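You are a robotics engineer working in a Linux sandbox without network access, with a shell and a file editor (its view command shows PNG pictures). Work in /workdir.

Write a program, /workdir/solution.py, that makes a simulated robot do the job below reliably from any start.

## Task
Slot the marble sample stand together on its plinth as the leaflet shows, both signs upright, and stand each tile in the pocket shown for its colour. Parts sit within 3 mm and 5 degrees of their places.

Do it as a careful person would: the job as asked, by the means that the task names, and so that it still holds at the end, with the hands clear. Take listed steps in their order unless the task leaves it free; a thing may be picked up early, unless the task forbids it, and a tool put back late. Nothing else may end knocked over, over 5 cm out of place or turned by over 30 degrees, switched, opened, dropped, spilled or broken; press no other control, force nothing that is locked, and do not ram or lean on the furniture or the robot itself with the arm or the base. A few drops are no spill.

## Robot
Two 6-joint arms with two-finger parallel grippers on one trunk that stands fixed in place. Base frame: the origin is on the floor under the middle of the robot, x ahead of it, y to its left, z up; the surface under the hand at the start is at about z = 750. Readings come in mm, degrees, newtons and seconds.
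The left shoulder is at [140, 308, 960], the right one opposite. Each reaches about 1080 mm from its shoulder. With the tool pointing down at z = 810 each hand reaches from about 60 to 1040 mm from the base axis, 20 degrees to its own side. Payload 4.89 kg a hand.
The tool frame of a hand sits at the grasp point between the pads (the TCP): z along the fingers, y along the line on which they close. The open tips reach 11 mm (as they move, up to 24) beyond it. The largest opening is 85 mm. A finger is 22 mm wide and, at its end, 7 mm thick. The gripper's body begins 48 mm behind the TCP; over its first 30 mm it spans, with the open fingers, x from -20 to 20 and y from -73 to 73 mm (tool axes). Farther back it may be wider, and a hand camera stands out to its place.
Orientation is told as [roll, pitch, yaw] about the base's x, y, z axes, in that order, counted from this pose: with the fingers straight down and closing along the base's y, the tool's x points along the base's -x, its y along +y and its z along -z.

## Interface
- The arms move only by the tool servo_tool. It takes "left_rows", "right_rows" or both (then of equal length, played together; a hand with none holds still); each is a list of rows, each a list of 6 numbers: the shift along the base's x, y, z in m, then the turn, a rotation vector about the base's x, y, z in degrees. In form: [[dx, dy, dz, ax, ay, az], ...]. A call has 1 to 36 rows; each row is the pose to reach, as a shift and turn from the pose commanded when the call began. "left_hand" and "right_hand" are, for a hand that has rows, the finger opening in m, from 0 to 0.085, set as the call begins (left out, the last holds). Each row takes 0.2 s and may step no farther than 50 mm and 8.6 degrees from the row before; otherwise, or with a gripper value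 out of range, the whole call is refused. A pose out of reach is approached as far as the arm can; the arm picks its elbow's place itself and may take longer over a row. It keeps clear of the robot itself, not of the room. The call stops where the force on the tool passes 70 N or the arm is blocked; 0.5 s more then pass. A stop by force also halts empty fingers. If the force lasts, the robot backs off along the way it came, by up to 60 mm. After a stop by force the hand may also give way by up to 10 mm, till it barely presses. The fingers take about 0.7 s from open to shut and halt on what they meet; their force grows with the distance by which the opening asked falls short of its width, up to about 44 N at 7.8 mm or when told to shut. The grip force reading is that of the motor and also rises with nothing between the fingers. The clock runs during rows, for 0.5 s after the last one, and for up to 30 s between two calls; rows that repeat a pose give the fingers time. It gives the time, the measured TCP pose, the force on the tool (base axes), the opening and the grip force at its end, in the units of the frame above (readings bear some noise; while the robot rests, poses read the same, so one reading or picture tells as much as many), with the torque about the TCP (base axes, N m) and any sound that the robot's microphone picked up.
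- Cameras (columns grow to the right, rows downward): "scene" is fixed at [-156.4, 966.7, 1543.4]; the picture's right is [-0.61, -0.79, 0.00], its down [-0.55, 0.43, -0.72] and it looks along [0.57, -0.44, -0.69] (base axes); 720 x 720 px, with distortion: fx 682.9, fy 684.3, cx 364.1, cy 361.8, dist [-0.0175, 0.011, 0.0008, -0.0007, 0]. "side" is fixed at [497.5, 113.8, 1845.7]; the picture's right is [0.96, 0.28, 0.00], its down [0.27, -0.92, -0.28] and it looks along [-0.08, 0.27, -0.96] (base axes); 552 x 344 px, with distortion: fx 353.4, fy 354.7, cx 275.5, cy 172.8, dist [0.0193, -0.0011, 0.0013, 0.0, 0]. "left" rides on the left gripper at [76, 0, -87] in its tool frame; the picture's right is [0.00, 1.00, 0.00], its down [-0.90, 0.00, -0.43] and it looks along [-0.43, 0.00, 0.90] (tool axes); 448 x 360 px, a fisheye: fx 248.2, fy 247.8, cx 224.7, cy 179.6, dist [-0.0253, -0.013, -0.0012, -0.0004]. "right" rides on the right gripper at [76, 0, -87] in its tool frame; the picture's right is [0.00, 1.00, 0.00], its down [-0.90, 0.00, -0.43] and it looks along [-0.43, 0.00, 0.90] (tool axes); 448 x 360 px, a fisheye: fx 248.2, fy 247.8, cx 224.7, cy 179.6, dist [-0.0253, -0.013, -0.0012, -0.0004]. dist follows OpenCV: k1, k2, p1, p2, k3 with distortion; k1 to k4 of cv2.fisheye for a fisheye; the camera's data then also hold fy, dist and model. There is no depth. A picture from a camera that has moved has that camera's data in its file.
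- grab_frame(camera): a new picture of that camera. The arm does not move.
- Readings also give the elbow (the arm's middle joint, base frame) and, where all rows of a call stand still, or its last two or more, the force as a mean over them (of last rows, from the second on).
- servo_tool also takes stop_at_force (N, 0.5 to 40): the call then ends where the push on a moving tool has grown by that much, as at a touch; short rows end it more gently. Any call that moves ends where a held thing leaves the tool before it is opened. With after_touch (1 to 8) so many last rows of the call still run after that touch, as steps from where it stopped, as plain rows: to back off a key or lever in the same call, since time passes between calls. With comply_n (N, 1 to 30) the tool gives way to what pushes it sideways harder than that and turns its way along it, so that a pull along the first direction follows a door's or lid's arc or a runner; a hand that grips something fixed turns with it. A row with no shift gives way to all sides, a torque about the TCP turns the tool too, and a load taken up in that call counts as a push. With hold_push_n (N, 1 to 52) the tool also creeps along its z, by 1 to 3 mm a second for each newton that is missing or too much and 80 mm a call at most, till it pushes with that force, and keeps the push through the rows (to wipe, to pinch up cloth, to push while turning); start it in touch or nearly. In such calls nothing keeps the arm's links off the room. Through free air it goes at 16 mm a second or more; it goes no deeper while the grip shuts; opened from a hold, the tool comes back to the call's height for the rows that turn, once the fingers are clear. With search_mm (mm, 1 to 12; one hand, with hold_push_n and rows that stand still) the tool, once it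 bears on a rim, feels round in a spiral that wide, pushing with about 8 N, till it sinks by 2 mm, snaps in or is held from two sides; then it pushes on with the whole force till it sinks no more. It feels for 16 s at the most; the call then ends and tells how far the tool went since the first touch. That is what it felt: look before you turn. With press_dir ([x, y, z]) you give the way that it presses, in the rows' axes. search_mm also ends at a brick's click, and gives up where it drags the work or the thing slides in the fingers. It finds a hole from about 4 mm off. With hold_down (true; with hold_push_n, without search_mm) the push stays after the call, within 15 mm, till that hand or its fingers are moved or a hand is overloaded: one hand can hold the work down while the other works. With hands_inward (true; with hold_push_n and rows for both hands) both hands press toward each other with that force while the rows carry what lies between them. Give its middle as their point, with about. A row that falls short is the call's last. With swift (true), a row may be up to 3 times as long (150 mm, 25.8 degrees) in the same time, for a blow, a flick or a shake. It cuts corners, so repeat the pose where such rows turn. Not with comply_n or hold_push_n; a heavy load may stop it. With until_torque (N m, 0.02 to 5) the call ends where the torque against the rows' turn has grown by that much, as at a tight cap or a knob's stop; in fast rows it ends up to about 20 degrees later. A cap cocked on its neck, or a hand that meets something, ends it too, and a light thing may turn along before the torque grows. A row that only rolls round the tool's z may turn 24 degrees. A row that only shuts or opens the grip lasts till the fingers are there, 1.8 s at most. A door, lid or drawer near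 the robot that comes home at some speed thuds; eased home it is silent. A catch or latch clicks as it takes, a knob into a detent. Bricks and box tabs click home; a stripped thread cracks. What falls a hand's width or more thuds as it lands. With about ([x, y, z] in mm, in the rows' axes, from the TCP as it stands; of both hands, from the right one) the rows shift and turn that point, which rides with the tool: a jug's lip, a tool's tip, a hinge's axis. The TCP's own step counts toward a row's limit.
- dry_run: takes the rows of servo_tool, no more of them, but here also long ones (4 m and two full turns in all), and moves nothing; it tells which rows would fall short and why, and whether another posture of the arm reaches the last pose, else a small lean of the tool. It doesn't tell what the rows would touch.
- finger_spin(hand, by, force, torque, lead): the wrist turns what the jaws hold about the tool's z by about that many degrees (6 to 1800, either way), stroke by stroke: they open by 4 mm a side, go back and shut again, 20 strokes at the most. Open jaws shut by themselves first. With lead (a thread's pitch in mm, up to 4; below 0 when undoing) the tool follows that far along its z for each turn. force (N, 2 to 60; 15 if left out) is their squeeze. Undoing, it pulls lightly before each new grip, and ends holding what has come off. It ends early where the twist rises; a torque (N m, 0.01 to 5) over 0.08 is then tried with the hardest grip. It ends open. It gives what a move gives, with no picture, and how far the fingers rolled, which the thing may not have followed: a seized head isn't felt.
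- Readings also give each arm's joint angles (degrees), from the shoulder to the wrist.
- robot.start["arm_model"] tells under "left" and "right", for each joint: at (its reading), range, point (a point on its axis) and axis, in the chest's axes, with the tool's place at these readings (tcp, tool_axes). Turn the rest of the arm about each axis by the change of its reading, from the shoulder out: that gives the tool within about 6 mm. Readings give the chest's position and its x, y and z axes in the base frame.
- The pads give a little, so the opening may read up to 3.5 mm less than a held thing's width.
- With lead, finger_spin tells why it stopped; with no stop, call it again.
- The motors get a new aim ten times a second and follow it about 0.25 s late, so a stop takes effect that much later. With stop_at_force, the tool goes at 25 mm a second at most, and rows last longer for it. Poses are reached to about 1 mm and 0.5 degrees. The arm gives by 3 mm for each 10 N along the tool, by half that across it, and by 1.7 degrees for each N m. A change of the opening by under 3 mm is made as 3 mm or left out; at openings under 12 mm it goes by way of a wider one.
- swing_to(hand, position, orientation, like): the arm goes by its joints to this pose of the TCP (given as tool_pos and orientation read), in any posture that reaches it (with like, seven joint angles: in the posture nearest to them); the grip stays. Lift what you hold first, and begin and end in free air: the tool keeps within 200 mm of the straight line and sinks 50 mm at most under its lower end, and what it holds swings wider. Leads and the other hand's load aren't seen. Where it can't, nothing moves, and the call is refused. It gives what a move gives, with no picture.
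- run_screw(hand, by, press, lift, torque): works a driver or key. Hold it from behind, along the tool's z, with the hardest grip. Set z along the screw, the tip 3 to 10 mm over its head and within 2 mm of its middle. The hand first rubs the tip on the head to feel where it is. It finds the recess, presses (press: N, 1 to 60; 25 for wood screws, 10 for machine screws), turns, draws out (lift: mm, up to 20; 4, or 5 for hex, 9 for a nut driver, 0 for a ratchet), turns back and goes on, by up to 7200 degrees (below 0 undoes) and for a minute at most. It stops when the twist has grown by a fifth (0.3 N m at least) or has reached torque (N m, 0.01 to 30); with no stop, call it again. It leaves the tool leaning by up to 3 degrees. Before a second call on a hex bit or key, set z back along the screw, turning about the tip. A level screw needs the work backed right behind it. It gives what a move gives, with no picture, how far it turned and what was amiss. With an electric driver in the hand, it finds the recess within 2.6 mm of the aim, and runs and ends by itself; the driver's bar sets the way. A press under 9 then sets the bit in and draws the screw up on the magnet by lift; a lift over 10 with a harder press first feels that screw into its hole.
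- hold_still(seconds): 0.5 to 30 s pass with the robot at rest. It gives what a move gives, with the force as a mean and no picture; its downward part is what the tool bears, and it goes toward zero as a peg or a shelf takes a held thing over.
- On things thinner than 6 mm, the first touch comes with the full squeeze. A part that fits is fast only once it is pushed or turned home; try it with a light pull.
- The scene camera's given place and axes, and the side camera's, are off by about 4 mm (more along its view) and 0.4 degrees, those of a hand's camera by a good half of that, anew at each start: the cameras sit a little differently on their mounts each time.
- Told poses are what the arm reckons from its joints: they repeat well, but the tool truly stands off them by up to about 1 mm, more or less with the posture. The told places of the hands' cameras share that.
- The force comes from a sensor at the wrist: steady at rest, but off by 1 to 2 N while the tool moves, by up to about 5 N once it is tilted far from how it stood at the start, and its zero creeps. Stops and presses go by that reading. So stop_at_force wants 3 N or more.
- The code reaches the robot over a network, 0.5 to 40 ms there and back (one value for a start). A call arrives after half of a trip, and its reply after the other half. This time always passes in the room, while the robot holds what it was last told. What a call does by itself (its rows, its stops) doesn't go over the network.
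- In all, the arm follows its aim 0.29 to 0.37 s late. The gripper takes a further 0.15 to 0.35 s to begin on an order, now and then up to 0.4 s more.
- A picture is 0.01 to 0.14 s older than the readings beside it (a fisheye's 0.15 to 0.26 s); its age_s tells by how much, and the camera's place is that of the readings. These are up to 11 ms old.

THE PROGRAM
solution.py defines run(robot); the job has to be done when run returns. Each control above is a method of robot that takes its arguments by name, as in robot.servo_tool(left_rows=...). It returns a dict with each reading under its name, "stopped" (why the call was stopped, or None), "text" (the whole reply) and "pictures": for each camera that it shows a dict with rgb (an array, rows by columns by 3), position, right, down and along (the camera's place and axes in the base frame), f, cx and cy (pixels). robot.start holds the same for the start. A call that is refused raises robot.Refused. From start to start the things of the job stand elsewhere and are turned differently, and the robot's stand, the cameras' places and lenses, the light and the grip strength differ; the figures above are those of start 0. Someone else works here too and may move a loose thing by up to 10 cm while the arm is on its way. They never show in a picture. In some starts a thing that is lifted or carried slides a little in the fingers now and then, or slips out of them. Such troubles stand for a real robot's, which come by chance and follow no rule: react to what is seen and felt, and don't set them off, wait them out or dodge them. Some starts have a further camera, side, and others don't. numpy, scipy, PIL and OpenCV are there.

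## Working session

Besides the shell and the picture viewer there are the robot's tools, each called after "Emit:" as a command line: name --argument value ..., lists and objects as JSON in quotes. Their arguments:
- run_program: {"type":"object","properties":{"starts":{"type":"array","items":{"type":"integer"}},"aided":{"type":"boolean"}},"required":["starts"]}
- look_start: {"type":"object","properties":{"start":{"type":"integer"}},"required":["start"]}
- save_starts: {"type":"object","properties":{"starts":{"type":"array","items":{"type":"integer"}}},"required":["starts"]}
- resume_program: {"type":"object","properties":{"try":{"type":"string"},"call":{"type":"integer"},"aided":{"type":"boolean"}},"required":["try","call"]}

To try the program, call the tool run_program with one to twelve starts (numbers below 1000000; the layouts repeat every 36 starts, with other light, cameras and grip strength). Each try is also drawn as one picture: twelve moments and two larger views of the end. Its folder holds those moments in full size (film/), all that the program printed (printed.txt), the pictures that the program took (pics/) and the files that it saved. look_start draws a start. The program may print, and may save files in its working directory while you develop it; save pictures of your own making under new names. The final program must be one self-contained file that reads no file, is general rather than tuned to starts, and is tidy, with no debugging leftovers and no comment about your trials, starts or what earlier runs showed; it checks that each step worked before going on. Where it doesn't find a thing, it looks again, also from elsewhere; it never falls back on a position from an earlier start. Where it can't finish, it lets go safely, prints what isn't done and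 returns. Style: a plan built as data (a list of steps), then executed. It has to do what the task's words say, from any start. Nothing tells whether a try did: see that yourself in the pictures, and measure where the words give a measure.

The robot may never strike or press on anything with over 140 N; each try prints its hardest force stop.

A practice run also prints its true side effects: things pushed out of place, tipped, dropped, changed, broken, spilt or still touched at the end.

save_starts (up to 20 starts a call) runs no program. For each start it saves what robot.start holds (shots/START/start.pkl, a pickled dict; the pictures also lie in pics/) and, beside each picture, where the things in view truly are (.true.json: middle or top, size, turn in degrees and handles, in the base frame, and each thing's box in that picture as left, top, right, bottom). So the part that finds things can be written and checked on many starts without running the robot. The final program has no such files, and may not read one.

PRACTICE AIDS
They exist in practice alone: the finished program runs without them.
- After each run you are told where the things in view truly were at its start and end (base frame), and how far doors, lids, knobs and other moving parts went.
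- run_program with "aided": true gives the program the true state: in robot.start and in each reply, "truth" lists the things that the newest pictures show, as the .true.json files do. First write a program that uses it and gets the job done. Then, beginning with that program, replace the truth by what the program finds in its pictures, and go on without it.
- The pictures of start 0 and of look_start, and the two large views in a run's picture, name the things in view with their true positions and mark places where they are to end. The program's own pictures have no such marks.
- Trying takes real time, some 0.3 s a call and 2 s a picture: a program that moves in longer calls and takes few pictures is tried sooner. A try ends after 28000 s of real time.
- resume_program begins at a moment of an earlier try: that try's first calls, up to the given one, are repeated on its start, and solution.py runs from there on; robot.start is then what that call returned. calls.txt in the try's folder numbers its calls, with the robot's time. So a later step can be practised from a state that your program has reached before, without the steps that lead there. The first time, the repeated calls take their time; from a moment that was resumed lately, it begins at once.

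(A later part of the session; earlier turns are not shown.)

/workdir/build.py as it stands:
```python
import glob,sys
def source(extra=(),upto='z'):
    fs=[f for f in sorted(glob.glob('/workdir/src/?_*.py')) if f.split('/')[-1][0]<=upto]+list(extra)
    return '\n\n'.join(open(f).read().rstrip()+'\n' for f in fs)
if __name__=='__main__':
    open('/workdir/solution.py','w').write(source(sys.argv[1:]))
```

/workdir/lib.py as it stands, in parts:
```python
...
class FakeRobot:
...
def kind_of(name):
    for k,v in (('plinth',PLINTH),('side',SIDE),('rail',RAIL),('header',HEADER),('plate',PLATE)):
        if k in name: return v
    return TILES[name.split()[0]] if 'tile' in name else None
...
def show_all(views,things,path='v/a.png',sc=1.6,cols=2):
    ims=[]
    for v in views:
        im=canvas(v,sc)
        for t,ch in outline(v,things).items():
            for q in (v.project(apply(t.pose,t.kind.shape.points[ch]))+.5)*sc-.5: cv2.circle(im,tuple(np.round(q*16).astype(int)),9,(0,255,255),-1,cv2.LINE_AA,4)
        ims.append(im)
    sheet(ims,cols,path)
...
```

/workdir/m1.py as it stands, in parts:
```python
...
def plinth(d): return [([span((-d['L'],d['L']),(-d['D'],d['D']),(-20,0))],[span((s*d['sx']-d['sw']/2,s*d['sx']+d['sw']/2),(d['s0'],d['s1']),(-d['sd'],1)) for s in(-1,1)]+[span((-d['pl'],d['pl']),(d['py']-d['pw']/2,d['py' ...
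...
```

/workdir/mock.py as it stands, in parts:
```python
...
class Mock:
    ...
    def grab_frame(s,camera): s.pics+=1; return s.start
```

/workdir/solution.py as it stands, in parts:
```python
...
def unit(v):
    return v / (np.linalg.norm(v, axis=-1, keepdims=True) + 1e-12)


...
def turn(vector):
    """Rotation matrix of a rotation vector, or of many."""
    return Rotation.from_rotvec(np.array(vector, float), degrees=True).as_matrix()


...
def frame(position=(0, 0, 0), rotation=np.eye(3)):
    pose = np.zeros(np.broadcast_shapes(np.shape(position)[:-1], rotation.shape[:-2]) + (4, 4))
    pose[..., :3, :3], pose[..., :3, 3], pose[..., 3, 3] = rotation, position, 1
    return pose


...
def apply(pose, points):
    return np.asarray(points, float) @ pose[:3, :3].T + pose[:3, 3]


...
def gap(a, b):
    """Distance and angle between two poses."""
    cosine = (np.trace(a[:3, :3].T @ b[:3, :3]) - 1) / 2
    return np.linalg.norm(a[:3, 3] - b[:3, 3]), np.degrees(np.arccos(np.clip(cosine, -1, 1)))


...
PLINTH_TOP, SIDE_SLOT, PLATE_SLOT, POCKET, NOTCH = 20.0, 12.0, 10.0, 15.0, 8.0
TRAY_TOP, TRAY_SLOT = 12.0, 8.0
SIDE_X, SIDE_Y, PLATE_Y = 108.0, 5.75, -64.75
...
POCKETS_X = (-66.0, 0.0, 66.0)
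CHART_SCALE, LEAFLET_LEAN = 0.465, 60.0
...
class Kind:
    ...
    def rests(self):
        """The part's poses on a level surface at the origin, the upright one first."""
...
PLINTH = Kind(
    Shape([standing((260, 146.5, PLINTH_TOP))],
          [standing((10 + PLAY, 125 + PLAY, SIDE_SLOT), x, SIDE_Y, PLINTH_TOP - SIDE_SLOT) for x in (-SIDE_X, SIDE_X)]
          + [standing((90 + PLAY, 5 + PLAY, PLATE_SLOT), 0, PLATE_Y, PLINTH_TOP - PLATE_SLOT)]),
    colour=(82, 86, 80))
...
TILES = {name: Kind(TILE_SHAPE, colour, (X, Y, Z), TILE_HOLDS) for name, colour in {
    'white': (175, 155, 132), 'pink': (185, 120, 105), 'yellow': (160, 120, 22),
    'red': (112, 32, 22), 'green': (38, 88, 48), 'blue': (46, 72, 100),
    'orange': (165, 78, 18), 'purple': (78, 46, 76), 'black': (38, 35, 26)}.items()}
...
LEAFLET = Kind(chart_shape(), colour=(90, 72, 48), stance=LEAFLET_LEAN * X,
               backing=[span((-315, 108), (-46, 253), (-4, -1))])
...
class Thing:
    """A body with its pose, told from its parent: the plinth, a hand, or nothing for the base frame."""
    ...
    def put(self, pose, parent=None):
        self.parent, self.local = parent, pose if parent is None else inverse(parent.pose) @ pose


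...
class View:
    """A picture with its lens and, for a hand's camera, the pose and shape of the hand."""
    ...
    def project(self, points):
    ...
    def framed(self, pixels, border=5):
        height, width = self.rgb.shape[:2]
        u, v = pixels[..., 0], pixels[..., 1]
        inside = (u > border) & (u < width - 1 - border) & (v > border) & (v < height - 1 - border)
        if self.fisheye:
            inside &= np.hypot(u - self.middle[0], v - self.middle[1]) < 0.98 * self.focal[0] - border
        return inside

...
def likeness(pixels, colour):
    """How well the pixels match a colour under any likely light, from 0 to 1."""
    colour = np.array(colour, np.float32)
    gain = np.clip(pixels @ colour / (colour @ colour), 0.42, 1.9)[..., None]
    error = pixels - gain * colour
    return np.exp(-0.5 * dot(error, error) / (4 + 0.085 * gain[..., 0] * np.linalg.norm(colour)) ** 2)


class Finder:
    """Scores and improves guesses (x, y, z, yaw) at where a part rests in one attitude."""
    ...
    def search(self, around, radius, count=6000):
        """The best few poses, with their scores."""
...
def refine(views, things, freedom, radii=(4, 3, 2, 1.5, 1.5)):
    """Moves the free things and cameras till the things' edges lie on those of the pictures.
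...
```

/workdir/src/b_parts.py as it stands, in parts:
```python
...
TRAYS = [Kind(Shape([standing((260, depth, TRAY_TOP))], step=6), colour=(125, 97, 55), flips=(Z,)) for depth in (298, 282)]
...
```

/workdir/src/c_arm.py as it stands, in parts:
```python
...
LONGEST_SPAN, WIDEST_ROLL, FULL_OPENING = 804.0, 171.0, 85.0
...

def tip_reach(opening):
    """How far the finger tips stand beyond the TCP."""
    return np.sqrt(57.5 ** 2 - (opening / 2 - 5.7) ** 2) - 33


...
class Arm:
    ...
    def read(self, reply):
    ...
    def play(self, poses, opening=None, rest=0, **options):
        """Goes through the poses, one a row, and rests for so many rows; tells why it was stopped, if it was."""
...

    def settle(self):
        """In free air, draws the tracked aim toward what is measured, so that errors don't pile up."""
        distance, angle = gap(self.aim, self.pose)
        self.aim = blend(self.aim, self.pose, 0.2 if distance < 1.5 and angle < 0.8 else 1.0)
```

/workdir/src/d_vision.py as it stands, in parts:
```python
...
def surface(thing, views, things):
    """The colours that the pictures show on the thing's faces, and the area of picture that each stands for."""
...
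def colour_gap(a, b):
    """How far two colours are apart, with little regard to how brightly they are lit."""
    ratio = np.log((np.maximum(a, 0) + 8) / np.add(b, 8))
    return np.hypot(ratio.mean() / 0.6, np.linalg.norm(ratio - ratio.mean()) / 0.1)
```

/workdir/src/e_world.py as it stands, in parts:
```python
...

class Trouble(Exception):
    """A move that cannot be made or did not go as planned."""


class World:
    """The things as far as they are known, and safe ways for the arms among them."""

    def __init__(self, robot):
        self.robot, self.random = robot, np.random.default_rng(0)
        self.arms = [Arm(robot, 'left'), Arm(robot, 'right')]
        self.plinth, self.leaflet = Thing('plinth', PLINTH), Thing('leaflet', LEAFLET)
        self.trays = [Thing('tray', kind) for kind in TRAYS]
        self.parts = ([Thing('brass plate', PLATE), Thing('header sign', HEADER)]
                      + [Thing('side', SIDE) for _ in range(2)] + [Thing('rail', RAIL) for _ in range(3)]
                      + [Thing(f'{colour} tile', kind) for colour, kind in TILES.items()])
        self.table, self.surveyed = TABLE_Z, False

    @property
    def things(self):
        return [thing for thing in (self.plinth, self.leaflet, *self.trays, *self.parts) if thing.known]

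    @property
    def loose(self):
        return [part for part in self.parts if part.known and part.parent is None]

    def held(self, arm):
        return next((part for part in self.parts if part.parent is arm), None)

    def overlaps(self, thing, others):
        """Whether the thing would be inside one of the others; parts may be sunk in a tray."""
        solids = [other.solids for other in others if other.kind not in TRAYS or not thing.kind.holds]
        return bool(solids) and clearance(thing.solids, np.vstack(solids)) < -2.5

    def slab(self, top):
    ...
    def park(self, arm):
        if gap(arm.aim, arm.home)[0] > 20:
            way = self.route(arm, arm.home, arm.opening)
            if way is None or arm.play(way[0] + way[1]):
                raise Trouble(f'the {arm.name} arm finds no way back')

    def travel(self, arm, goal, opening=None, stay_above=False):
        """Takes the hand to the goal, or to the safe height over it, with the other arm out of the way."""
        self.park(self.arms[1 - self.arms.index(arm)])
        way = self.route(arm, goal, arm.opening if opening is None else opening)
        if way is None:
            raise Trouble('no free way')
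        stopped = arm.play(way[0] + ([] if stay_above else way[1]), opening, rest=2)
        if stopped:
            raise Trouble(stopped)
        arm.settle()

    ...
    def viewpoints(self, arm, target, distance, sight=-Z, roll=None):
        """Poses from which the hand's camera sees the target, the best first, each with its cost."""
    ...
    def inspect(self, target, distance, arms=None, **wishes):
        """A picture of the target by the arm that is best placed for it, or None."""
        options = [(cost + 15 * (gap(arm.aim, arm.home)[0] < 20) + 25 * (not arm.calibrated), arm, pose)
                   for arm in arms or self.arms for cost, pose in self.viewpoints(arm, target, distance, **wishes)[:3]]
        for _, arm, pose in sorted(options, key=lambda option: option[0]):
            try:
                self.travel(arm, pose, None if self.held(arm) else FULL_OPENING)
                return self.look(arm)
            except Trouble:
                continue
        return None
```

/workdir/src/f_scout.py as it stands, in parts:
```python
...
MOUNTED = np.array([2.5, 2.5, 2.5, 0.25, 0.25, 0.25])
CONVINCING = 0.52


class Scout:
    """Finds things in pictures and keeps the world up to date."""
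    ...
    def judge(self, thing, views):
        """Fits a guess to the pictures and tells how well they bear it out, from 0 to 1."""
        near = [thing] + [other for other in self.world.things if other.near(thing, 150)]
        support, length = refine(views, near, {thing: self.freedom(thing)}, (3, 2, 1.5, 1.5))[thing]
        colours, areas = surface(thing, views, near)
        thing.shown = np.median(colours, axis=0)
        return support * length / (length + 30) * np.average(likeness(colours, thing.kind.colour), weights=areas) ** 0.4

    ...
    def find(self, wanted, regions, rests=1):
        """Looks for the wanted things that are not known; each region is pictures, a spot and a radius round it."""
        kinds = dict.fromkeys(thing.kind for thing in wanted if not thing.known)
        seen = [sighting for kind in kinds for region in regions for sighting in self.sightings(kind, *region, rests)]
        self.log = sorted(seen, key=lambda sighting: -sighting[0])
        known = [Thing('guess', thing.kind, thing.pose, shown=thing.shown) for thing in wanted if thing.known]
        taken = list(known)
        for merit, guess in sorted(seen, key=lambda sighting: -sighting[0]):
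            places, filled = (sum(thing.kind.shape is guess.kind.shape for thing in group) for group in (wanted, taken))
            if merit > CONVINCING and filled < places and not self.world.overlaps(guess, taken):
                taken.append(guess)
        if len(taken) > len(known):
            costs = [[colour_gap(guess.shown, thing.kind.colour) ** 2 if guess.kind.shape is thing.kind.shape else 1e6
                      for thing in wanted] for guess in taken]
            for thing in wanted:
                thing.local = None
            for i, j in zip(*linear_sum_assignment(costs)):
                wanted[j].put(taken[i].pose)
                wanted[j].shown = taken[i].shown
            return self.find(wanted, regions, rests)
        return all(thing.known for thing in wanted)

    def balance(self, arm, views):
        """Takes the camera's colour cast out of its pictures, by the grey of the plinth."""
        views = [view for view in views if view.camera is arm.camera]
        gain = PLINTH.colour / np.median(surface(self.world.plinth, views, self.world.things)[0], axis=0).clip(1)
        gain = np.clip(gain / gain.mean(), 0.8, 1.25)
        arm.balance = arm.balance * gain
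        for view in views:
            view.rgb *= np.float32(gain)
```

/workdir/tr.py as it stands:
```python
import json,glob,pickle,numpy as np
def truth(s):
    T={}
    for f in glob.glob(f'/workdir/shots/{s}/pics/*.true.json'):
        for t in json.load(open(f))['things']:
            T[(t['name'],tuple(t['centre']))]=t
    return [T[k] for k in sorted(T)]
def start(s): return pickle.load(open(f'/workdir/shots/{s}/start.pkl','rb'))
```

View /workdir/v/a.png

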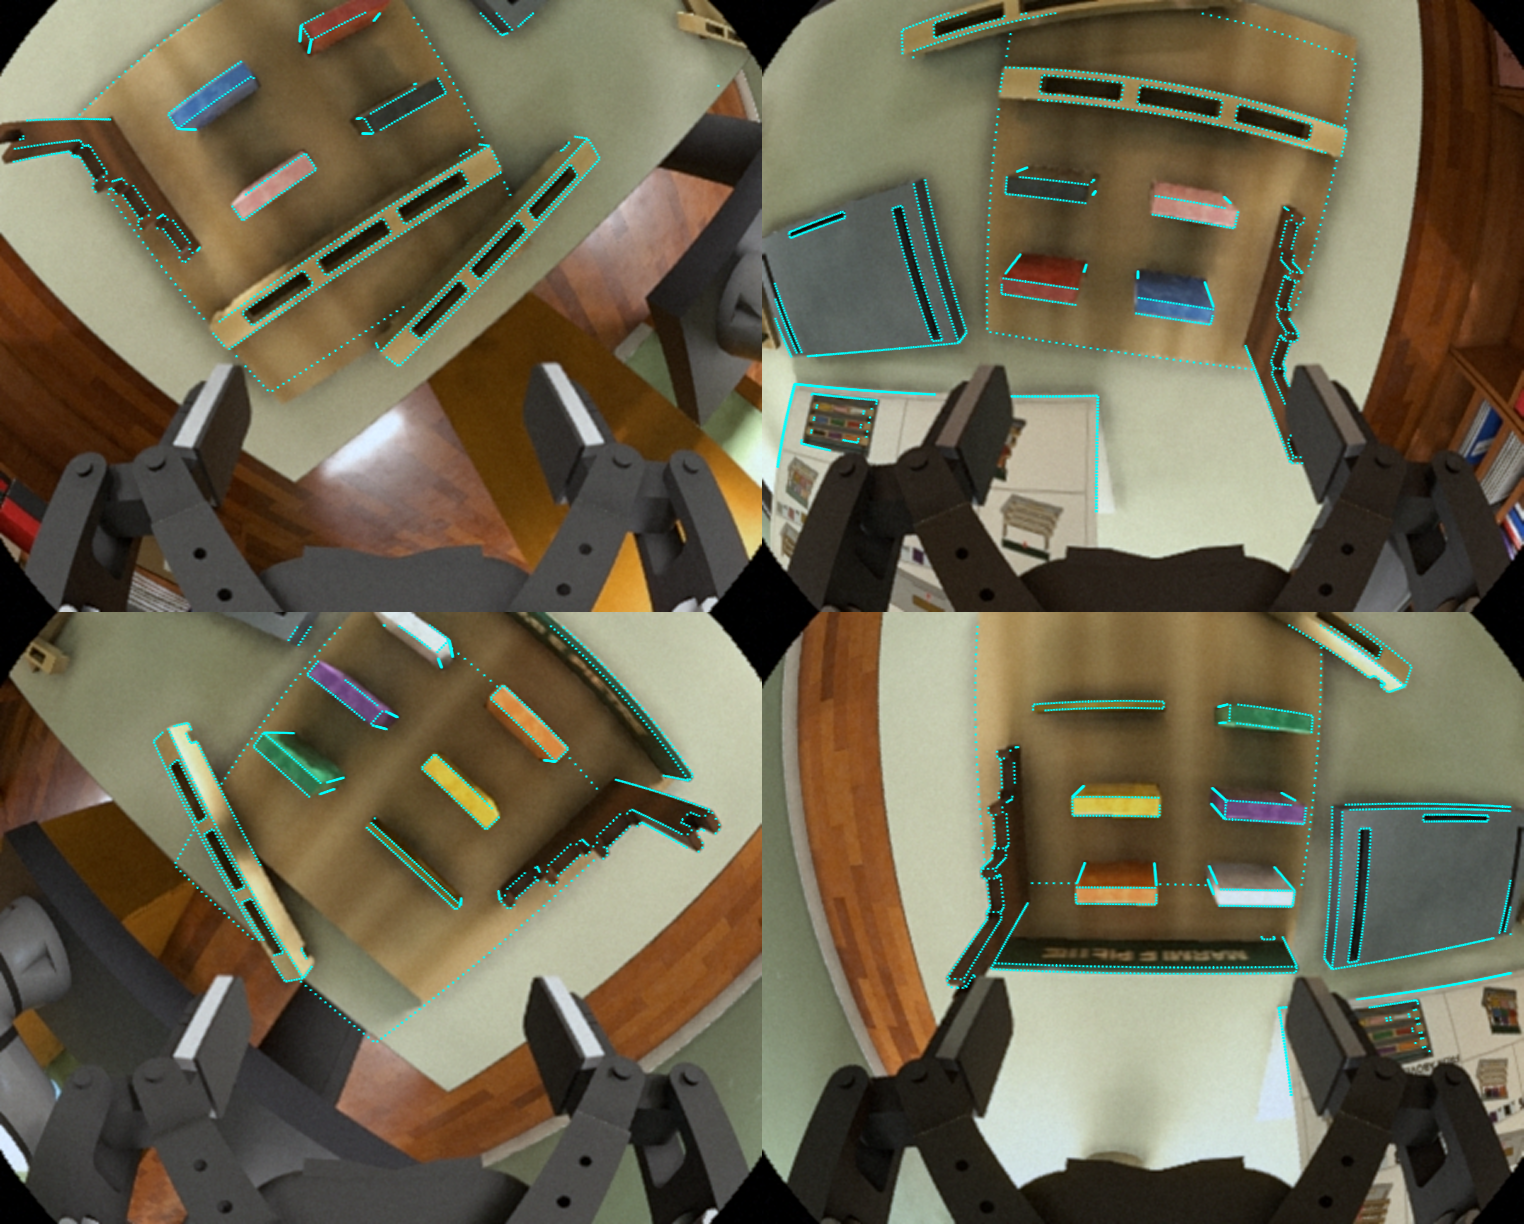

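```bash
cd /workdir && python - <<'E'
s=open('src/f_scout.py').read()
s=s.replace("        self.log = sorted(seen, key=lambda sighting: -sighting[0])\n","")
a=s.index("    def balance(self")
s=s[:a]+'''    def views_of(self, spot, distance=310, heading=None, arms=None):
        """Two pictures of a spot, from opposite sides."""
        aside = 0.3 * turn((self.world.random.uniform(0, 360) if heading is None else heading) * Z) @ X
        views = [self.world.inspect(spot, distance, arms, sight=unit(sign * aside - Z)) for sign in (-1, 1)]
        return [view for view in views if view]

    def seek(self, wanted, around):
        """Looks for lost things at a spot, then round it, then all over the work."""
        world = self.world
        around = np.array([*around[:2], world.table + 20])
        spots = [around, *ring(around, 170, 5), *(thing.centre for thing in (*world.trays, world.plinth) if thing.known)]
        middle = world.plinth.centre if world.plinth.known else around
        return any(self.find(wanted, [(self.views_of(spot), spot, 250)], rests=6)
                   for spot in spots if np.linalg.norm(spot - middle) < WORK_RADIUS)

    def adjust(self, views, radii=(5, 4, 3, 2, 1.5, 1.5)):
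        """Fits the cameras' mounts and all that is known to the pictures at once."""
        freedom = {thing: self.freedom(thing) for thing in self.world.things}
        refine(views, list(freedom), freedom | {view.camera: MOUNTED for view in views}, radii)

    def calibrate(self, arm, views):
        """Finds how the hand's camera sits and what colour cast it has, from pictures of the plinth."""
        world, own = self.world, [view for view in views if view.camera is arm.camera]
        self.adjust(views)
        gain = PLINTH.colour / np.median(surface(world.plinth, own, world.things)[0], axis=0).clip(1)
        arm.balance, arm.calibrated = np.clip(gain / gain.mean(), 0.8, 1.25), True
        for view in own:
            view.rgb *= np.float32(arm.balance)

    def overview(self, arm, spot, rolls=(-35, 50)):
        views = [self.world.inspect(spot, 430, [arm], roll=roll) for roll in rolls]
        return [view for view in views if view]

    def find_plinth(self):
        """Finds the plinth, first where the fixed cameras show it; gives the pictures that the hand took of it."""
        world, pictures = self.world, self.world.robot.start['pictures']
        middle = np.array([600, 0, world.table])
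        scored = [pair for name in ('scene', 'side') if name in pictures for pair in sorted(
            Finder(PLINTH, PLINTH.rests[0], [View(pictures[name])], [world.table], world.random).search(middle, 900),
            key=lambda pair: -pair[0])[:1]]
        for spot in [pose[:3, 3] for score, pose in scored if score > 0.25] + [middle + y * Y for y in (0, 350, -350)]:
            arm = world.nearest(spot)
            views = self.overview(arm, spot)
            if any(self.find([world.plinth], [([view], spot, 350)]) for view in views):
                self.calibrate(arm, views)
                world.plinth.local = None
                if self.find([world.plinth], [(views, spot, 350)]):
                    return views
        raise Trouble('the plinth is not to be seen')

    def wooden_patches(self, views):
        """The middles of the two places round the plinth that look most like a tray."""
        steps = np.arange(-560.0, 561, 10)
        offsets = np.stack(np.broadcast_arrays(steps[:, None], steps, TRAY_TOP - PLINTH_TOP / 2), axis=-1)
        wood, seen = np.zeros((2, len(steps), len(steps)))
        for view in views:
            pixels = view.project(self.world.plinth.centre + offsets)
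            wood += view.framed(pixels) * likeness(view.colours(pixels), TRAYS[0].colour)
            seen += view.framed(pixels)
        wood = cv2.GaussianBlur(wood / np.maximum(seen, 1), (0, 0), 7) * (np.linalg.norm(offsets, axis=-1) < 440)
        for _ in TRAYS:
            best = offsets[np.unravel_index(wood.argmax(), wood.shape)]
            wood[np.linalg.norm(offsets - best, axis=-1) < 330] = 0
            yield self.world.plinth.centre + best

    def survey(self):
        """Finds the plinth, the leaflet, the trays and the parts."""
        world = self.world
        views = self.find_plinth()
        centre, regions = world.plinth.centre, []
        for spot in [None, *ring(centre, 130, 4)]:
            views += [] if spot is None else self.overview(world.nearest(centre), spot, [0])
            if self.find([world.leaflet], [(views[-2:], centre, 480)]):
                break
        else:
            raise Trouble('the leaflet is not to be seen')
        for spot in sorted(self.wooden_patches(views), key=lambda spot: not world.nearest(spot).calibrated):
            arm = world.nearest(spot)
            if not arm.calibrated:
                views += self.overview(arm, centre)
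                self.calibrate(arm, views)
            close = self.views_of(spot, 330, 90 + np.degrees(np.arctan2(*(spot - centre)[1::-1])), [arm])
            regions.append((views[:2] + close, spot, 280))
            views += close
        self.adjust(views)
        self.find(world.parts, regions)
        self.find(world.trays, [(pictures, spot, 120) for pictures, spot, _ in regions])
        self.adjust(views, (3, 2, 1.5, 1.5))
        for _, spot, _ in regions:
            if not all(part.known for part in world.parts):
                self.seek(world.parts, spot)
        world.surveyed = all(part.known for part in world.parts)

    def read_leaflet(self):
        """The colours of the tiles in the leaflet's view from above, in rows from the front."""
        world, leaflet, names = self.world, self.world.leaflet, list(TILES)
        cells = CHART_SCALE * np.array([[(x + along, y + SIDE_Y, 0) for along in (-12, -6, 0, 6, 12)]
                                        for y, _ in SEATS for x in POCKETS_X])
        for distance, aside in ((240, 0), (280, 0.3), (280, -0.3), (330, 0)):
            spot = leaflet.pose[:3, 3]
            view = world.inspect(spot, distance, sight=unit(aside * leaflet.pose[:3, 0] - leaflet.pose[:3, 2] - Z))
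            if view is None:
                continue
            guesses = [Thing('guess', LEAFLET, leaflet.pose @ frame((x, y, 0))) for x in (0, -7, 7) for y in (0, -6, 6)]
            leaflet.local = None
            leaflet.put(max(guesses, key=lambda guess: self.judge(guess, [view])).pose)
            colours = np.median(view.colours(view.project(apply(leaflet.pose, cells))), axis=1)
            gaps = np.array([[colour_gap(colour, TILES[name].colour) for name in names] for colour in colours])
            cell, order = linear_sum_assignment(gaps ** 2)
            if np.count_nonzero(gaps.argmin(axis=1) == order) >= 8 and gaps[cell, order].max() < 6:
                return np.take(names, order).reshape(len(SEATS), -1).tolist()
        raise Trouble('the leaflet cannot be read')
'''
s=s.replace("CONVINCING = 0.52\n","""CONVINCING, WORK_RADIUS = 0.52, 520


def ring(middle, radius, count):
    return [middle + radius * turn(360 * k / count * Z) @ X for k in range(count)]
""")
open('src/f_scout.py','w').write(s)
s=open('src/e_world.py').read()
s=s.replace("""    def overlaps(""","""    def nearest(self, spot):
        return min(self.arms, key=lambda arm: np.linalg.norm(arm.base - spot))

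    def overlaps(""")
s=s.replace("""        options = [(cost + 15 * (gap(arm.aim, arm.home)[0] < 20) + 25 * (not arm.calibrated), arm, pose)
                   for arm in arms or self.arms for cost, pose in self.viewpoints(arm, target, distance, **wishes)[:3]]
        for _, arm, pose in sorted(options, key=lambda option: option[0]):
            try:
                self.travel(arm, pose, None if self.held(arm) else FULL_OPENING)
                return self.look(arm)
            except Trouble:
                continue
        return None""","""        options = [(cost + 15 * (gap(arm.aim, arm.home)[0] < 20), arm, pose)
                   for arm in arms or self.working for cost, pose in self.viewpoints(arm, target, distance, **wishes)[:3]]
        for _, arm, pose in sorted(options, key=lambda option: option[0]):
            try:
                self.travel(arm, pose, None if self.held(arm) else FULL_OPENING)
                return self.look(arm)
            except NoWay:
                continue
        return None""")
s=s.replace("""class World:""","""class NoWay(Trouble):
    \"\"\"No safe path was found; nothing has been touched.\"\"\"


class World:""")
s=s.replace("""            if way is None or arm.play(way[0] + way[1]):
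                raise Trouble(f'the {arm.name} arm finds no way back')
""","""            if way is None:
                raise NoWay(f'the {arm.name} arm finds no way back')
            arm.go(way[0] + way[1])
""")
s=s.replace("""            raise Trouble('no free way')
        stopped = arm.play(way[0] + ([] if stay_above else way[1]), opening, rest=2)
        if stopped:
            raise Trouble(stopped)
""","""            raise NoWay(f'the {arm.name} arm finds no free way')
        arm.go(way[0] + ([] if stay_above else way[1]), opening, rest=2)
""")
s=s.replace("""    def held(self""","""    @property
    def working(self):
        return [arm for arm in self.arms if arm.calibrated]

    def held(self""")
a=s.index("class Trouble"); b=s.index("class World")
exc=s[a:b]; s=s[:a]+s[b:]
open('src/e_world.py','w').write(s)
s=open('src/c_arm.py').read()
s=s.replace("def tip_reach(",exc+"def tip_reach(")
s=s.replace("""    def settle(""","""    def go(self, poses, opening=None, rest=0, **options):
        \"\"\"Like play, where any stop is trouble.\"\"\"
        stopped = self.play(poses, opening, rest, **options)
        if stopped:
            raise Trouble(f'the {self.name} arm was stopped: {stopped}')

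    def settle(""")
open('src/c_arm.py','w').write(s)
E
cat > dev_log.py <<'E'
import pickle, time
LOG = dict(views=[], notes=[])
def instrument(robot):
    """keeps every picture with the world's state, and the robot's time"""
    robot.now = 0.0
    servo = robot.servo_tool
    def servo2(**k):
        r = servo(**k); robot.now = r.get('time', 0); robot.last = r; robot.ncalls += 1
        if r['stopped']: print(f'   [{robot.now:.0f}s #{robot.ncalls}] stopped: {r["stopped"]}')
        return r
    robot.ncalls = 0
    robot.servo_tool = servo2
    def look(self, arm):
        r = robot.grab_frame(camera=arm.name); p = r['pictures'][arm.name]; robot.ncalls += 1
        LOG['views'].append(dict(hand=arm.name, pose=arm.pose, opening=arm.opening, pic=p, t=robot.now, call=robot.ncalls, state=snapshot(self), truth=r.get('truth')))
        v = View(p, arm); v.number = len(LOG['views']) - 1
        return v
    World.look = look
def snapshot(w):
    every = [w.plinth, w.leaflet, *w.trays, *w.parts]
    return dict(things=[(None if t.local is None else t.local.copy(), None if t.parent is None else t.parent.name) for t in every], surveyed=w.surveyed,
                arms=[(a.camera.local.copy(), a.balance.copy(), a.calibrated, a.pose.copy(), a.aim.copy(), a.opening) for a in w.arms])
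def dump(robot, w):
    LOG['end'] = snapshot(w); LOG['start'] = robot.start
    pickle.dump(LOG, open('log.pkl', 'wb'))
E
cat > dev_survey.py <<'E'
def run(robot):
    instrument(robot); w=World(robot); s=Scout(w); t0=time.process_time()
    try:
        s.survey(); print('missing',[t.name for t in [w.leaflet,*w.trays,*w.parts] if not t.known],'views',len(LOG['views']),'t',robot.now,'cpu',round(time.process_time()-t0))
        print(s.read_leaflet(),len(LOG['views']))
    finally: dump(robot,w)
E
cat >> lib.py <<'E'
def restore(w,state):
    every=[w.plinth,w.leaflet,*w.trays,*w.parts]; par={'plinth':w.plinth,'left':w.arms[0],'right':w.arms[1],None:None}
    for t,(l,p) in zip(every,state['things']): t.local=None if l is None else l.copy(); t.parent=par[p]
    for a,(c,b,cal,pose,aim,o) in zip(w.arms,state['arms']): a.camera.local=c.copy(); a.balance=b; a.calibrated=cal; a.pose=pose; a.aim=aim; a.opening=o
    w.surveyed=state['surveyed']
def load(run,s):
    L=pickle.load(open(f'runs/{run:03d}_start{s}/log.pkl','rb')); w=World(FakeRobot(L['start'])); restore(w,L['end']); return w,L
def view_of(w,L,k,state=True):
    e=L['views'][k]; a=w.arms[e['hand']=='right']
    if state: restore(w,e['state'])
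    a.pose=e['pose']; a.opening=e['opening']; return View(e['pic'],a)
E
python build.py dev_log.py dev_survey.py && python -c "
import ast;ast.parse(open('/workdir/solution.py').read())"; python -m pyflakes solution.py 2>&1 | head
```

```text
python3.13: No module named pyflakes
```

Emit:
run_program --starts '[3,11,27,30]'

```text
start 3: the program ran to its end; ended at 44 s after 17 calls; force stops 0; side effects: none; picture: runs/009_start3/film.png
truly, at the start (base frame, mm): slate plinth middle [513.0, 389.0, 760.0], turned -90.0 degrees; stepped side middle [557.0, 777.0, 829.0], turned -97.0 degrees; stepped side middle [502.0, 6.0, 829.0], turned -89.0 degrees; sample rail middle [327.0, 771.0, 772.0], turned 101.0 degrees; white marble tile middle [534.0, 182.0, 784.0], turned -89.0 degrees; pink marble tile middle [492.0, 704.0, 784.0], turned -97.0 degrees; yellow marble tile middle [476.0, 86.0, 784.0], turned -89.0 degrees; sample rail middle [422.0, 693.0, 774.0], turned -97.0 degrees; red marble tile middle [550.0, 601.0, 784.0], turned -97.0 degrees; green marble tile middle [414.0, 179.0, 784.0], turned -89.0 degrees; blue marble tile middle [562.0, 696.0, 784.0], turned -97.0 degrees; sample rail middle [351.0, 189.0, 774.0], turned 102.0 degrees; orange marble tile middle [536.0, 87.0, 784.0], turned -89.0 degrees; purple marble tile middle [474.0, 181.0, 784.0], turned -89.0 degrees; black marble tile middle [480.0, 610.0, 784.0], turned -97.0 degrees; header sign middle [600.0, 108.0, 779.0], turned -89.0 degrees
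truly, at the end (base frame, mm): slate plinth middle [513.0, 389.0, 760.0], turned -90.0 degrees; stepped side middle [557.0, 777.0, 829.0], turned -97.0 degrees; stepped side middle [502.0, 6.0, 829.0], turned -89.0 degrees; sample rail middle [327.0, 771.0, 772.0], turned 101.0 degrees; white marble tile middle [534.0, 182.0, 784.0], turned -89.0 degrees; pink marble tile middle [492.0, 704.0, 784.0], turned -97.0 degrees; yellow marble tile middle [476.0, 86.0, 784.0], turned -89.0 degrees; sample rail middle [422.0, 693.0, 774.0], turned -97.0 degrees; red marble tile middle [550.0, 601.0, 784.0], turned -97.0 degrees; green marble tile middle [414.0, 179.0, 784.0], turned -89.0 degrees; blue marble tile middle [562.0, 696.0, 784.0], turned -97.0 degrees; sample rail middle [351.0, 189.0, 774.0], turned 102.0 degrees; orange marble tile middle [536.0, 87.0, 784.0], turned -89.0 degrees; purple marble tile middle [474.0, 181.0, 784.0], turned -89.0 degrees; black marble tile middle [480.0, 610.0, 784.0], turned -97.0 degrees; header sign middle [600.0, 108.0, 779.0], turned -89.0 degrees
missing ['tray', 'tray'] views 6 t 27.6 cpu 15
[['white', 'pink', 'yellow'], ['red', 'green', 'blue'], ['orange', 'purple', 'black']] 7

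start 11: the program ran to its end; ended at 69 s after 33 calls; force stops 0; side effects: none; picture: runs/009_start11/film.png
truly, at the start (base frame, mm): slate plinth middle [758.0, -35.0, 760.0], turned 105.0 degrees; stepped side middle [1050.0, 235.0, 829.0], turned -135.0 degrees; stepped side middle [455.0, -323.0, 829.0], turned -137.0 degrees; sample rail middle [852.0, 292.0, 774.0], turned -135.0 degrees; white marble tile middle [607.0, -230.0, 784.0], turned -137.0 degrees; pink marble tile middle [954.0, 217.0, 784.0], turned -135.0 degrees; yellow marble tile middle [496.0, -250.0, 784.0], turned -137.0 degrees; sample rail middle [892.0, 251.0, 774.0], turned -135.0 degrees; red marble tile middle [937.0, 101.0, 784.0], turned -135.0 degrees; green marble tile middle [525.0, -142.0, 784.0], turned -137.0 degrees; blue marble tile middle [1004.0, 168.0, 784.0], turned -135.0 degrees; sample rail middle [422.0, -95.0, 773.0], turned 65.0 degrees; orange marble tile middle [537.0, -294.0, 784.0], turned -137.0 degrees; purple marble tile middle [566.0, -186.0, 784.0], turned -137.0 degrees; black marble tile middle [887.0, 150.0, 784.0], turned -135.0 degrees; header sign middle [596.0, -328.0, 779.0], turned -137.0 degrees
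truly, at the end (base frame, mm): slate plinth middle [758.0, -35.0, 760.0], turned 105.0 degrees; stepped side middle [1050.0, 235.0, 829.0], turned -135.0 degrees; stepped side middle [455.0, -323.0, 829.0], turned -137.0 degrees; sample rail middle [852.0, 292.0, 774.0], turned -135.0 degrees; white marble tile middle [607.0, -230.0, 784.0], turned -137.0 degrees; pink marble tile middle [954.0, 217.0, 784.0], turned -135.0 degrees; yellow marble tile middle [496.0, -250.0, 784.0], turned -137.0 degrees; sample rail middle [892.0, 251.0, 774.0], turned -135.0 degrees; red marble tile middle [937.0, 101.0, 784.0], turned -135.0 degrees; green marble tile middle [525.0, -142.0, 784.0], turned -137.0 degrees; blue marble tile middle [1004.0, 168.0, 784.0], turned -135.0 degrees; sample rail middle [422.0, -95.0, 773.0], turned 65.0 degrees; orange marble tile middle [537.0, -294.0, 784.0], turned -137.0 degrees; purple marble tile middle [566.0, -186.0, 784.0], turned -137.0 degrees; black marble tile middle [887.0, 150.0, 784.0], turned -135.0 degrees; header sign middle [596.0, -328.0, 779.0], turned -137.0 degrees
missing ['tray', 'tray'] views 12 t 64.4 cpu 15
[['white', 'pink', 'yellow'], ['red', 'green', 'blue'], ['orange', 'purple', 'black']] 13

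start 27: the program ran to its end; ended at 65 s after 29 calls; force stops 0; side effects: none; picture: runs/009_start27/film.png
truly, at the start (base frame, mm): slate plinth middle [445.0, 603.0, 760.0], turned 0.0 degrees; stepped side middle [493.0, 946.0, 829.0], turned -88.0 degrees; stepped side middle [441.0, 162.0, 829.0], turned -91.0 degrees; sample rail middle [256.0, 742.0, 761.0], turned 91.0 degrees; white marble tile middle [478.0, 337.0, 784.0], turned -91.0 degrees; pink marble tile middle [441.0, 864.0, 784.0], turned -88.0 degrees; yellow marble tile middle [417.0, 242.0, 784.0], turned -91.0 degrees; sample rail middle [363.0, 837.0, 774.0], turned -88.0 degrees; red marble tile middle [514.0, 772.0, 784.0], turned -88.0 degrees; green marble tile middle [358.0, 338.0, 784.0], turned -91.0 degrees; blue marble tile middle [511.0, 867.0, 784.0], turned -88.0 degrees; sample rail middle [297.0, 264.0, 774.0], turned -91.0 degrees; orange marble tile middle [477.0, 242.0, 784.0], turned -91.0 degrees; purple marble tile middle [418.0, 337.0, 784.0], turned -91.0 degrees; black marble tile middle [444.0, 769.0, 784.0], turned -88.0 degrees; header sign middle [542.0, 261.0, 779.0], turned -91.0 degrees
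truly, at the end (base frame, mm): slate plinth middle [445.0, 603.0, 760.0], turned 0.0 degrees; stepped side middle [493.0, 946.0, 829.0], turned -88.0 degrees; stepped side middle [441.0, 162.0, 829.0], turned -91.0 degrees; sample rail middle [256.0, 742.0, 761.0], turned 91.0 degrees; white marble tile middle [478.0, 337.0, 784.0], turned -91.0 degrees; pink marble tile middle [441.0, 864.0, 784.0], turned -88.0 degrees; yellow marble tile middle [417.0, 242.0, 784.0], turned -91.0 degrees; sample rail middle [363.0, 837.0, 774.0], turned -88.0 degrees; red marble tile middle [514.0, 772.0, 784.0], turned -88.0 degrees; green marble tile middle [358.0, 338.0, 784.0], turned -91.0 degrees; blue marble tile middle [511.0, 867.0, 784.0], turned -88.0 degrees; sample rail middle [297.0, 264.0, 774.0], turned -91.0 degrees; orange marble tile middle [477.0, 242.0, 784.0], turned -91.0 degrees; purple marble tile middle [418.0, 337.0, 784.0], turned -91.0 degrees; black marble tile middle [444.0, 769.0, 784.0], turned -88.0 degrees; header sign middle [542.0, 261.0, 779.0], turned -91.0 degrees
missing ['tray', 'tray'] views 11 t 61.3 cpu 14
[['white', 'pink', 'yellow'], ['red', 'green', 'blue'], ['orange', 'purple', 'black']] 12

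start 30: the program ran to its end; ended at 165 s after 88 calls; force stops 0; side effects: none; picture: runs/009_start30/film.png
truly, at the start (base frame, mm): slate plinth middle [759.0, -67.0, 760.0], turned 52.0 degrees; stepped side middle [1048.0, 213.0, 829.0], turned -140.0 degrees; stepped side middle [457.0, -318.0, 829.0], turned -136.0 degrees; sample rail middle [809.0, 236.0, 774.0], turned 41.0 degrees; white marble tile middle [607.0, -222.0, 784.0], turned -136.0 degrees; pink marble tile middle [951.0, 204.0, 784.0], turned -140.0 degrees; yellow marble tile middle [497.0, -244.0, 784.0], turned -136.0 degrees; sample rail middle [892.0, 243.0, 774.0], turned -140.0 degrees; red marble tile middle [923.0, 89.0, 784.0], turned -140.0 degrees; green marble tile middle [524.0, -135.0, 784.0], turned -136.0 degrees; blue marble tile middle [996.0, 150.0, 784.0], turned -140.0 degrees; sample rail middle [398.0, -129.0, 774.0], turned -140.0 degrees; orange marble tile middle [539.0, -288.0, 784.0], turned -136.0 degrees; purple marble tile middle [566.0, -178.0, 784.0], turned -136.0 degrees; black marble tile middle [878.0, 143.0, 784.0], turned -140.0 degrees; header sign middle [598.0, -320.0, 779.0], turned -136.0 degrees
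truly, at the end (base frame, mm): slate plinth middle [759.0, -67.0, 760.0], turned 52.0 degrees; stepped side middle [1048.0, 213.0, 829.0], turned -140.0 degrees; stepped side middle [457.0, -318.0, 829.0], turned -136.0 degrees; sample rail middle [809.0, 236.0, 774.0], turned 41.0 degrees; white marble tile middle [607.0, -222.0, 784.0], turned -136.0 degrees; pink marble tile middle [951.0, 204.0, 784.0], turned -140.0 degrees; yellow marble tile middle [497.0, -244.0, 784.0], turned -136.0 degrees; sample rail middle [892.0, 243.0, 774.0], turned -140.0 degrees; red marble tile middle [923.0, 89.0, 784.0], turned -140.0 degrees; green marble tile middle [524.0, -135.0, 784.0], turned -136.0 degrees; blue marble tile middle [996.0, 150.0, 784.0], turned -140.0 degrees; sample rail middle [398.0, -129.0, 774.0], turned -140.0 degrees; orange marble tile middle [539.0, -288.0, 784.0], turned -136.0 degrees; purple marble tile middle [566.0, -178.0, 784.0], turned -136.0 degrees; black marble tile middle [878.0, 143.0, 784.0], turned -140.0 degrees; header sign middle [598.0, -320.0, 779.0], turned -136.0 degrees
missing ['tray', 'tray', 'purple tile'] views 36 t 156.8 cpu 31
[['white', 'pink', 'yellow'], ['red', 'green', 'blue'], ['orange', 'purple', 'black']] 37
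```

```bash
cd /workdir && python - <<'E'
s=open('src/e_world.py').read()
s=s.replace("""        solids = [other.solids for other in others if other.kind not in TRAYS or not thing.kind.holds]
""","""        solids = [other.solids for other in others
                  if not any(a.kind in TRAYS and b.kind.holds for a, b in ((thing, other), (other, thing)))]
""")
open('src/e_world.py','w').write(s)
E
cat >> lib.py <<'E'
def against_truth(w,s,T=None):
    T=T or tr.truth(s); o=[]
    for p in [w.plinth]+w.parts:
        if not p.known: o.append(p.name+' ?'); continue
        c=[x for x in T if kind_of(x['name']) is p.kind]
        if c:
            x=min(c,key=lambda x:np.linalg.norm(p.centre-x['centre'])); d=p.centre-x['centre']
            o.append(f"{p.name.split()[0]}({d[0]:.0f},{d[1]:.0f},{d[2]:.0f})"+(f"t{np.degrees(np.arccos(p.pose[2,2])):.0f}" if p.pose[2,2]<.9995 else ''))
    return ' '.join(o)
E
cat > _a.py <<'E'
from lib import *
for s in (3,11,27,30):
    w,L=load(9,s); print(s,against_truth(w,s))
    print([ (sum(x[0] is not None for x in e['state']['things']),e['hand'][0]) for e in L['views']][:14],[a.camera.local[:3,3].round(1) for a in w.arms])
V=[view_of(w,L,k,False) for k in range(12)]
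show_all(V,w.things,sc=.85,cols=4)
E
python _a.py | sed 's/array//g; s/np.float64//g'
```

```text
3 plinth(0,0,-1) header(-1,0,-1)t2 side(0,0,-1) side(-0,1,-1) rail(1,-0,-0) rail(0,0,0) rail(-1,3,-6)t13 white(0,-0,-1) pink(1,1,-0) yellow(1,-0,0) red(-0,2,-2) green(0,-0,-0) blue(-0,-0,-2) orange(0,-0,-1) purple(-0,-1,-0) black(1,1,-3)
[(0, 'l'), (0, 'l'), (2, 'l'), (2, 'l'), (2, 'l'), (2, 'l'), (18, 'l')] [([ 73.8,   2.4, -89.7]), ([ 76.,   0., -87.])]
11 plinth(-0,-0,0) header(2,1,-3) side(1,1,-1) side(0,2,5) rail(0,1,1) rail(0,0,1) rail(-2,-1,-2)t12 white(-1,-1,-0) pink(1,1,0) yellow(-1,-2,1) red(0,0,-1) green(0,1,0) blue(0,-0,-2) orange(-1,-2,-0) purple(-1,-0,1) black(1,1,-2)
[(0, 'r'), (0, 'r'), (1, 'r'), (1, 'r'), (2, 'r'), (2, 'r'), (2, 'l'), (2, 'l'), (2, 'l'), (2, 'l'), (17, 'l'), (17, 'r'), (18, 'r')] [([ 75.1,   0.2, -88.7]), ([ 74.2,   0.1, -87.1])]
27 plinth(0,1,-2) header(-0,-1,-2) side(-1,1,-2) side(-0,0,-2) rail(-0,1,-2)t89 rail(-1,-0,-1) rail(-0,-0,-1) white(0,-1,-0) pink(-0,1,-1) yellow(0,1,-0) red(-0,0,-3) green(0,-1,0) blue(-0,1,-3) orange(0,1,-1) purple(-0,-0,-0) black(-0,1,-4)
[(0, 'l'), (0, 'l'), (1, 'l'), (2, 'l'), (2, 'l'), (2, 'l'), (2, 'l'), (17, 'l'), (17, 'l'), (17, 'l'), (17, 'l'), (18, 'l')] [([ 76.6,   0.7, -90.5]), ([ 76.,   0., -87.])]
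30 plinth(-4,0,-1) header(-44,-37,-4) side(-0,-1,3) side(-1,0,2) rail(0,1,2) rail(-0,1,-0)t3 rail(-6,2,-12) white(3,-0,-9) pink(-0,-1,2) yellow(-1,-2,-6) red(-1,-0,2) green(0,1,0) blue(-0,-1,2) orange(-1,-1,-7) purple tile ? black(-312,-321,-7)
[(0, 'r'), (0, 'r'), (2, 'r'), (2, 'r'), (2, 'l'), (2, 'l'), (2, 'l'), (2, 'l'), (14, 'l'), (14, 'l'), (16, 'l'), (16, 'l'), (16, 'l'), (16, 'l')] [([ 70.4,   8.6, -90.9]), ([ 72.8,   3.3, -85.4])]
```

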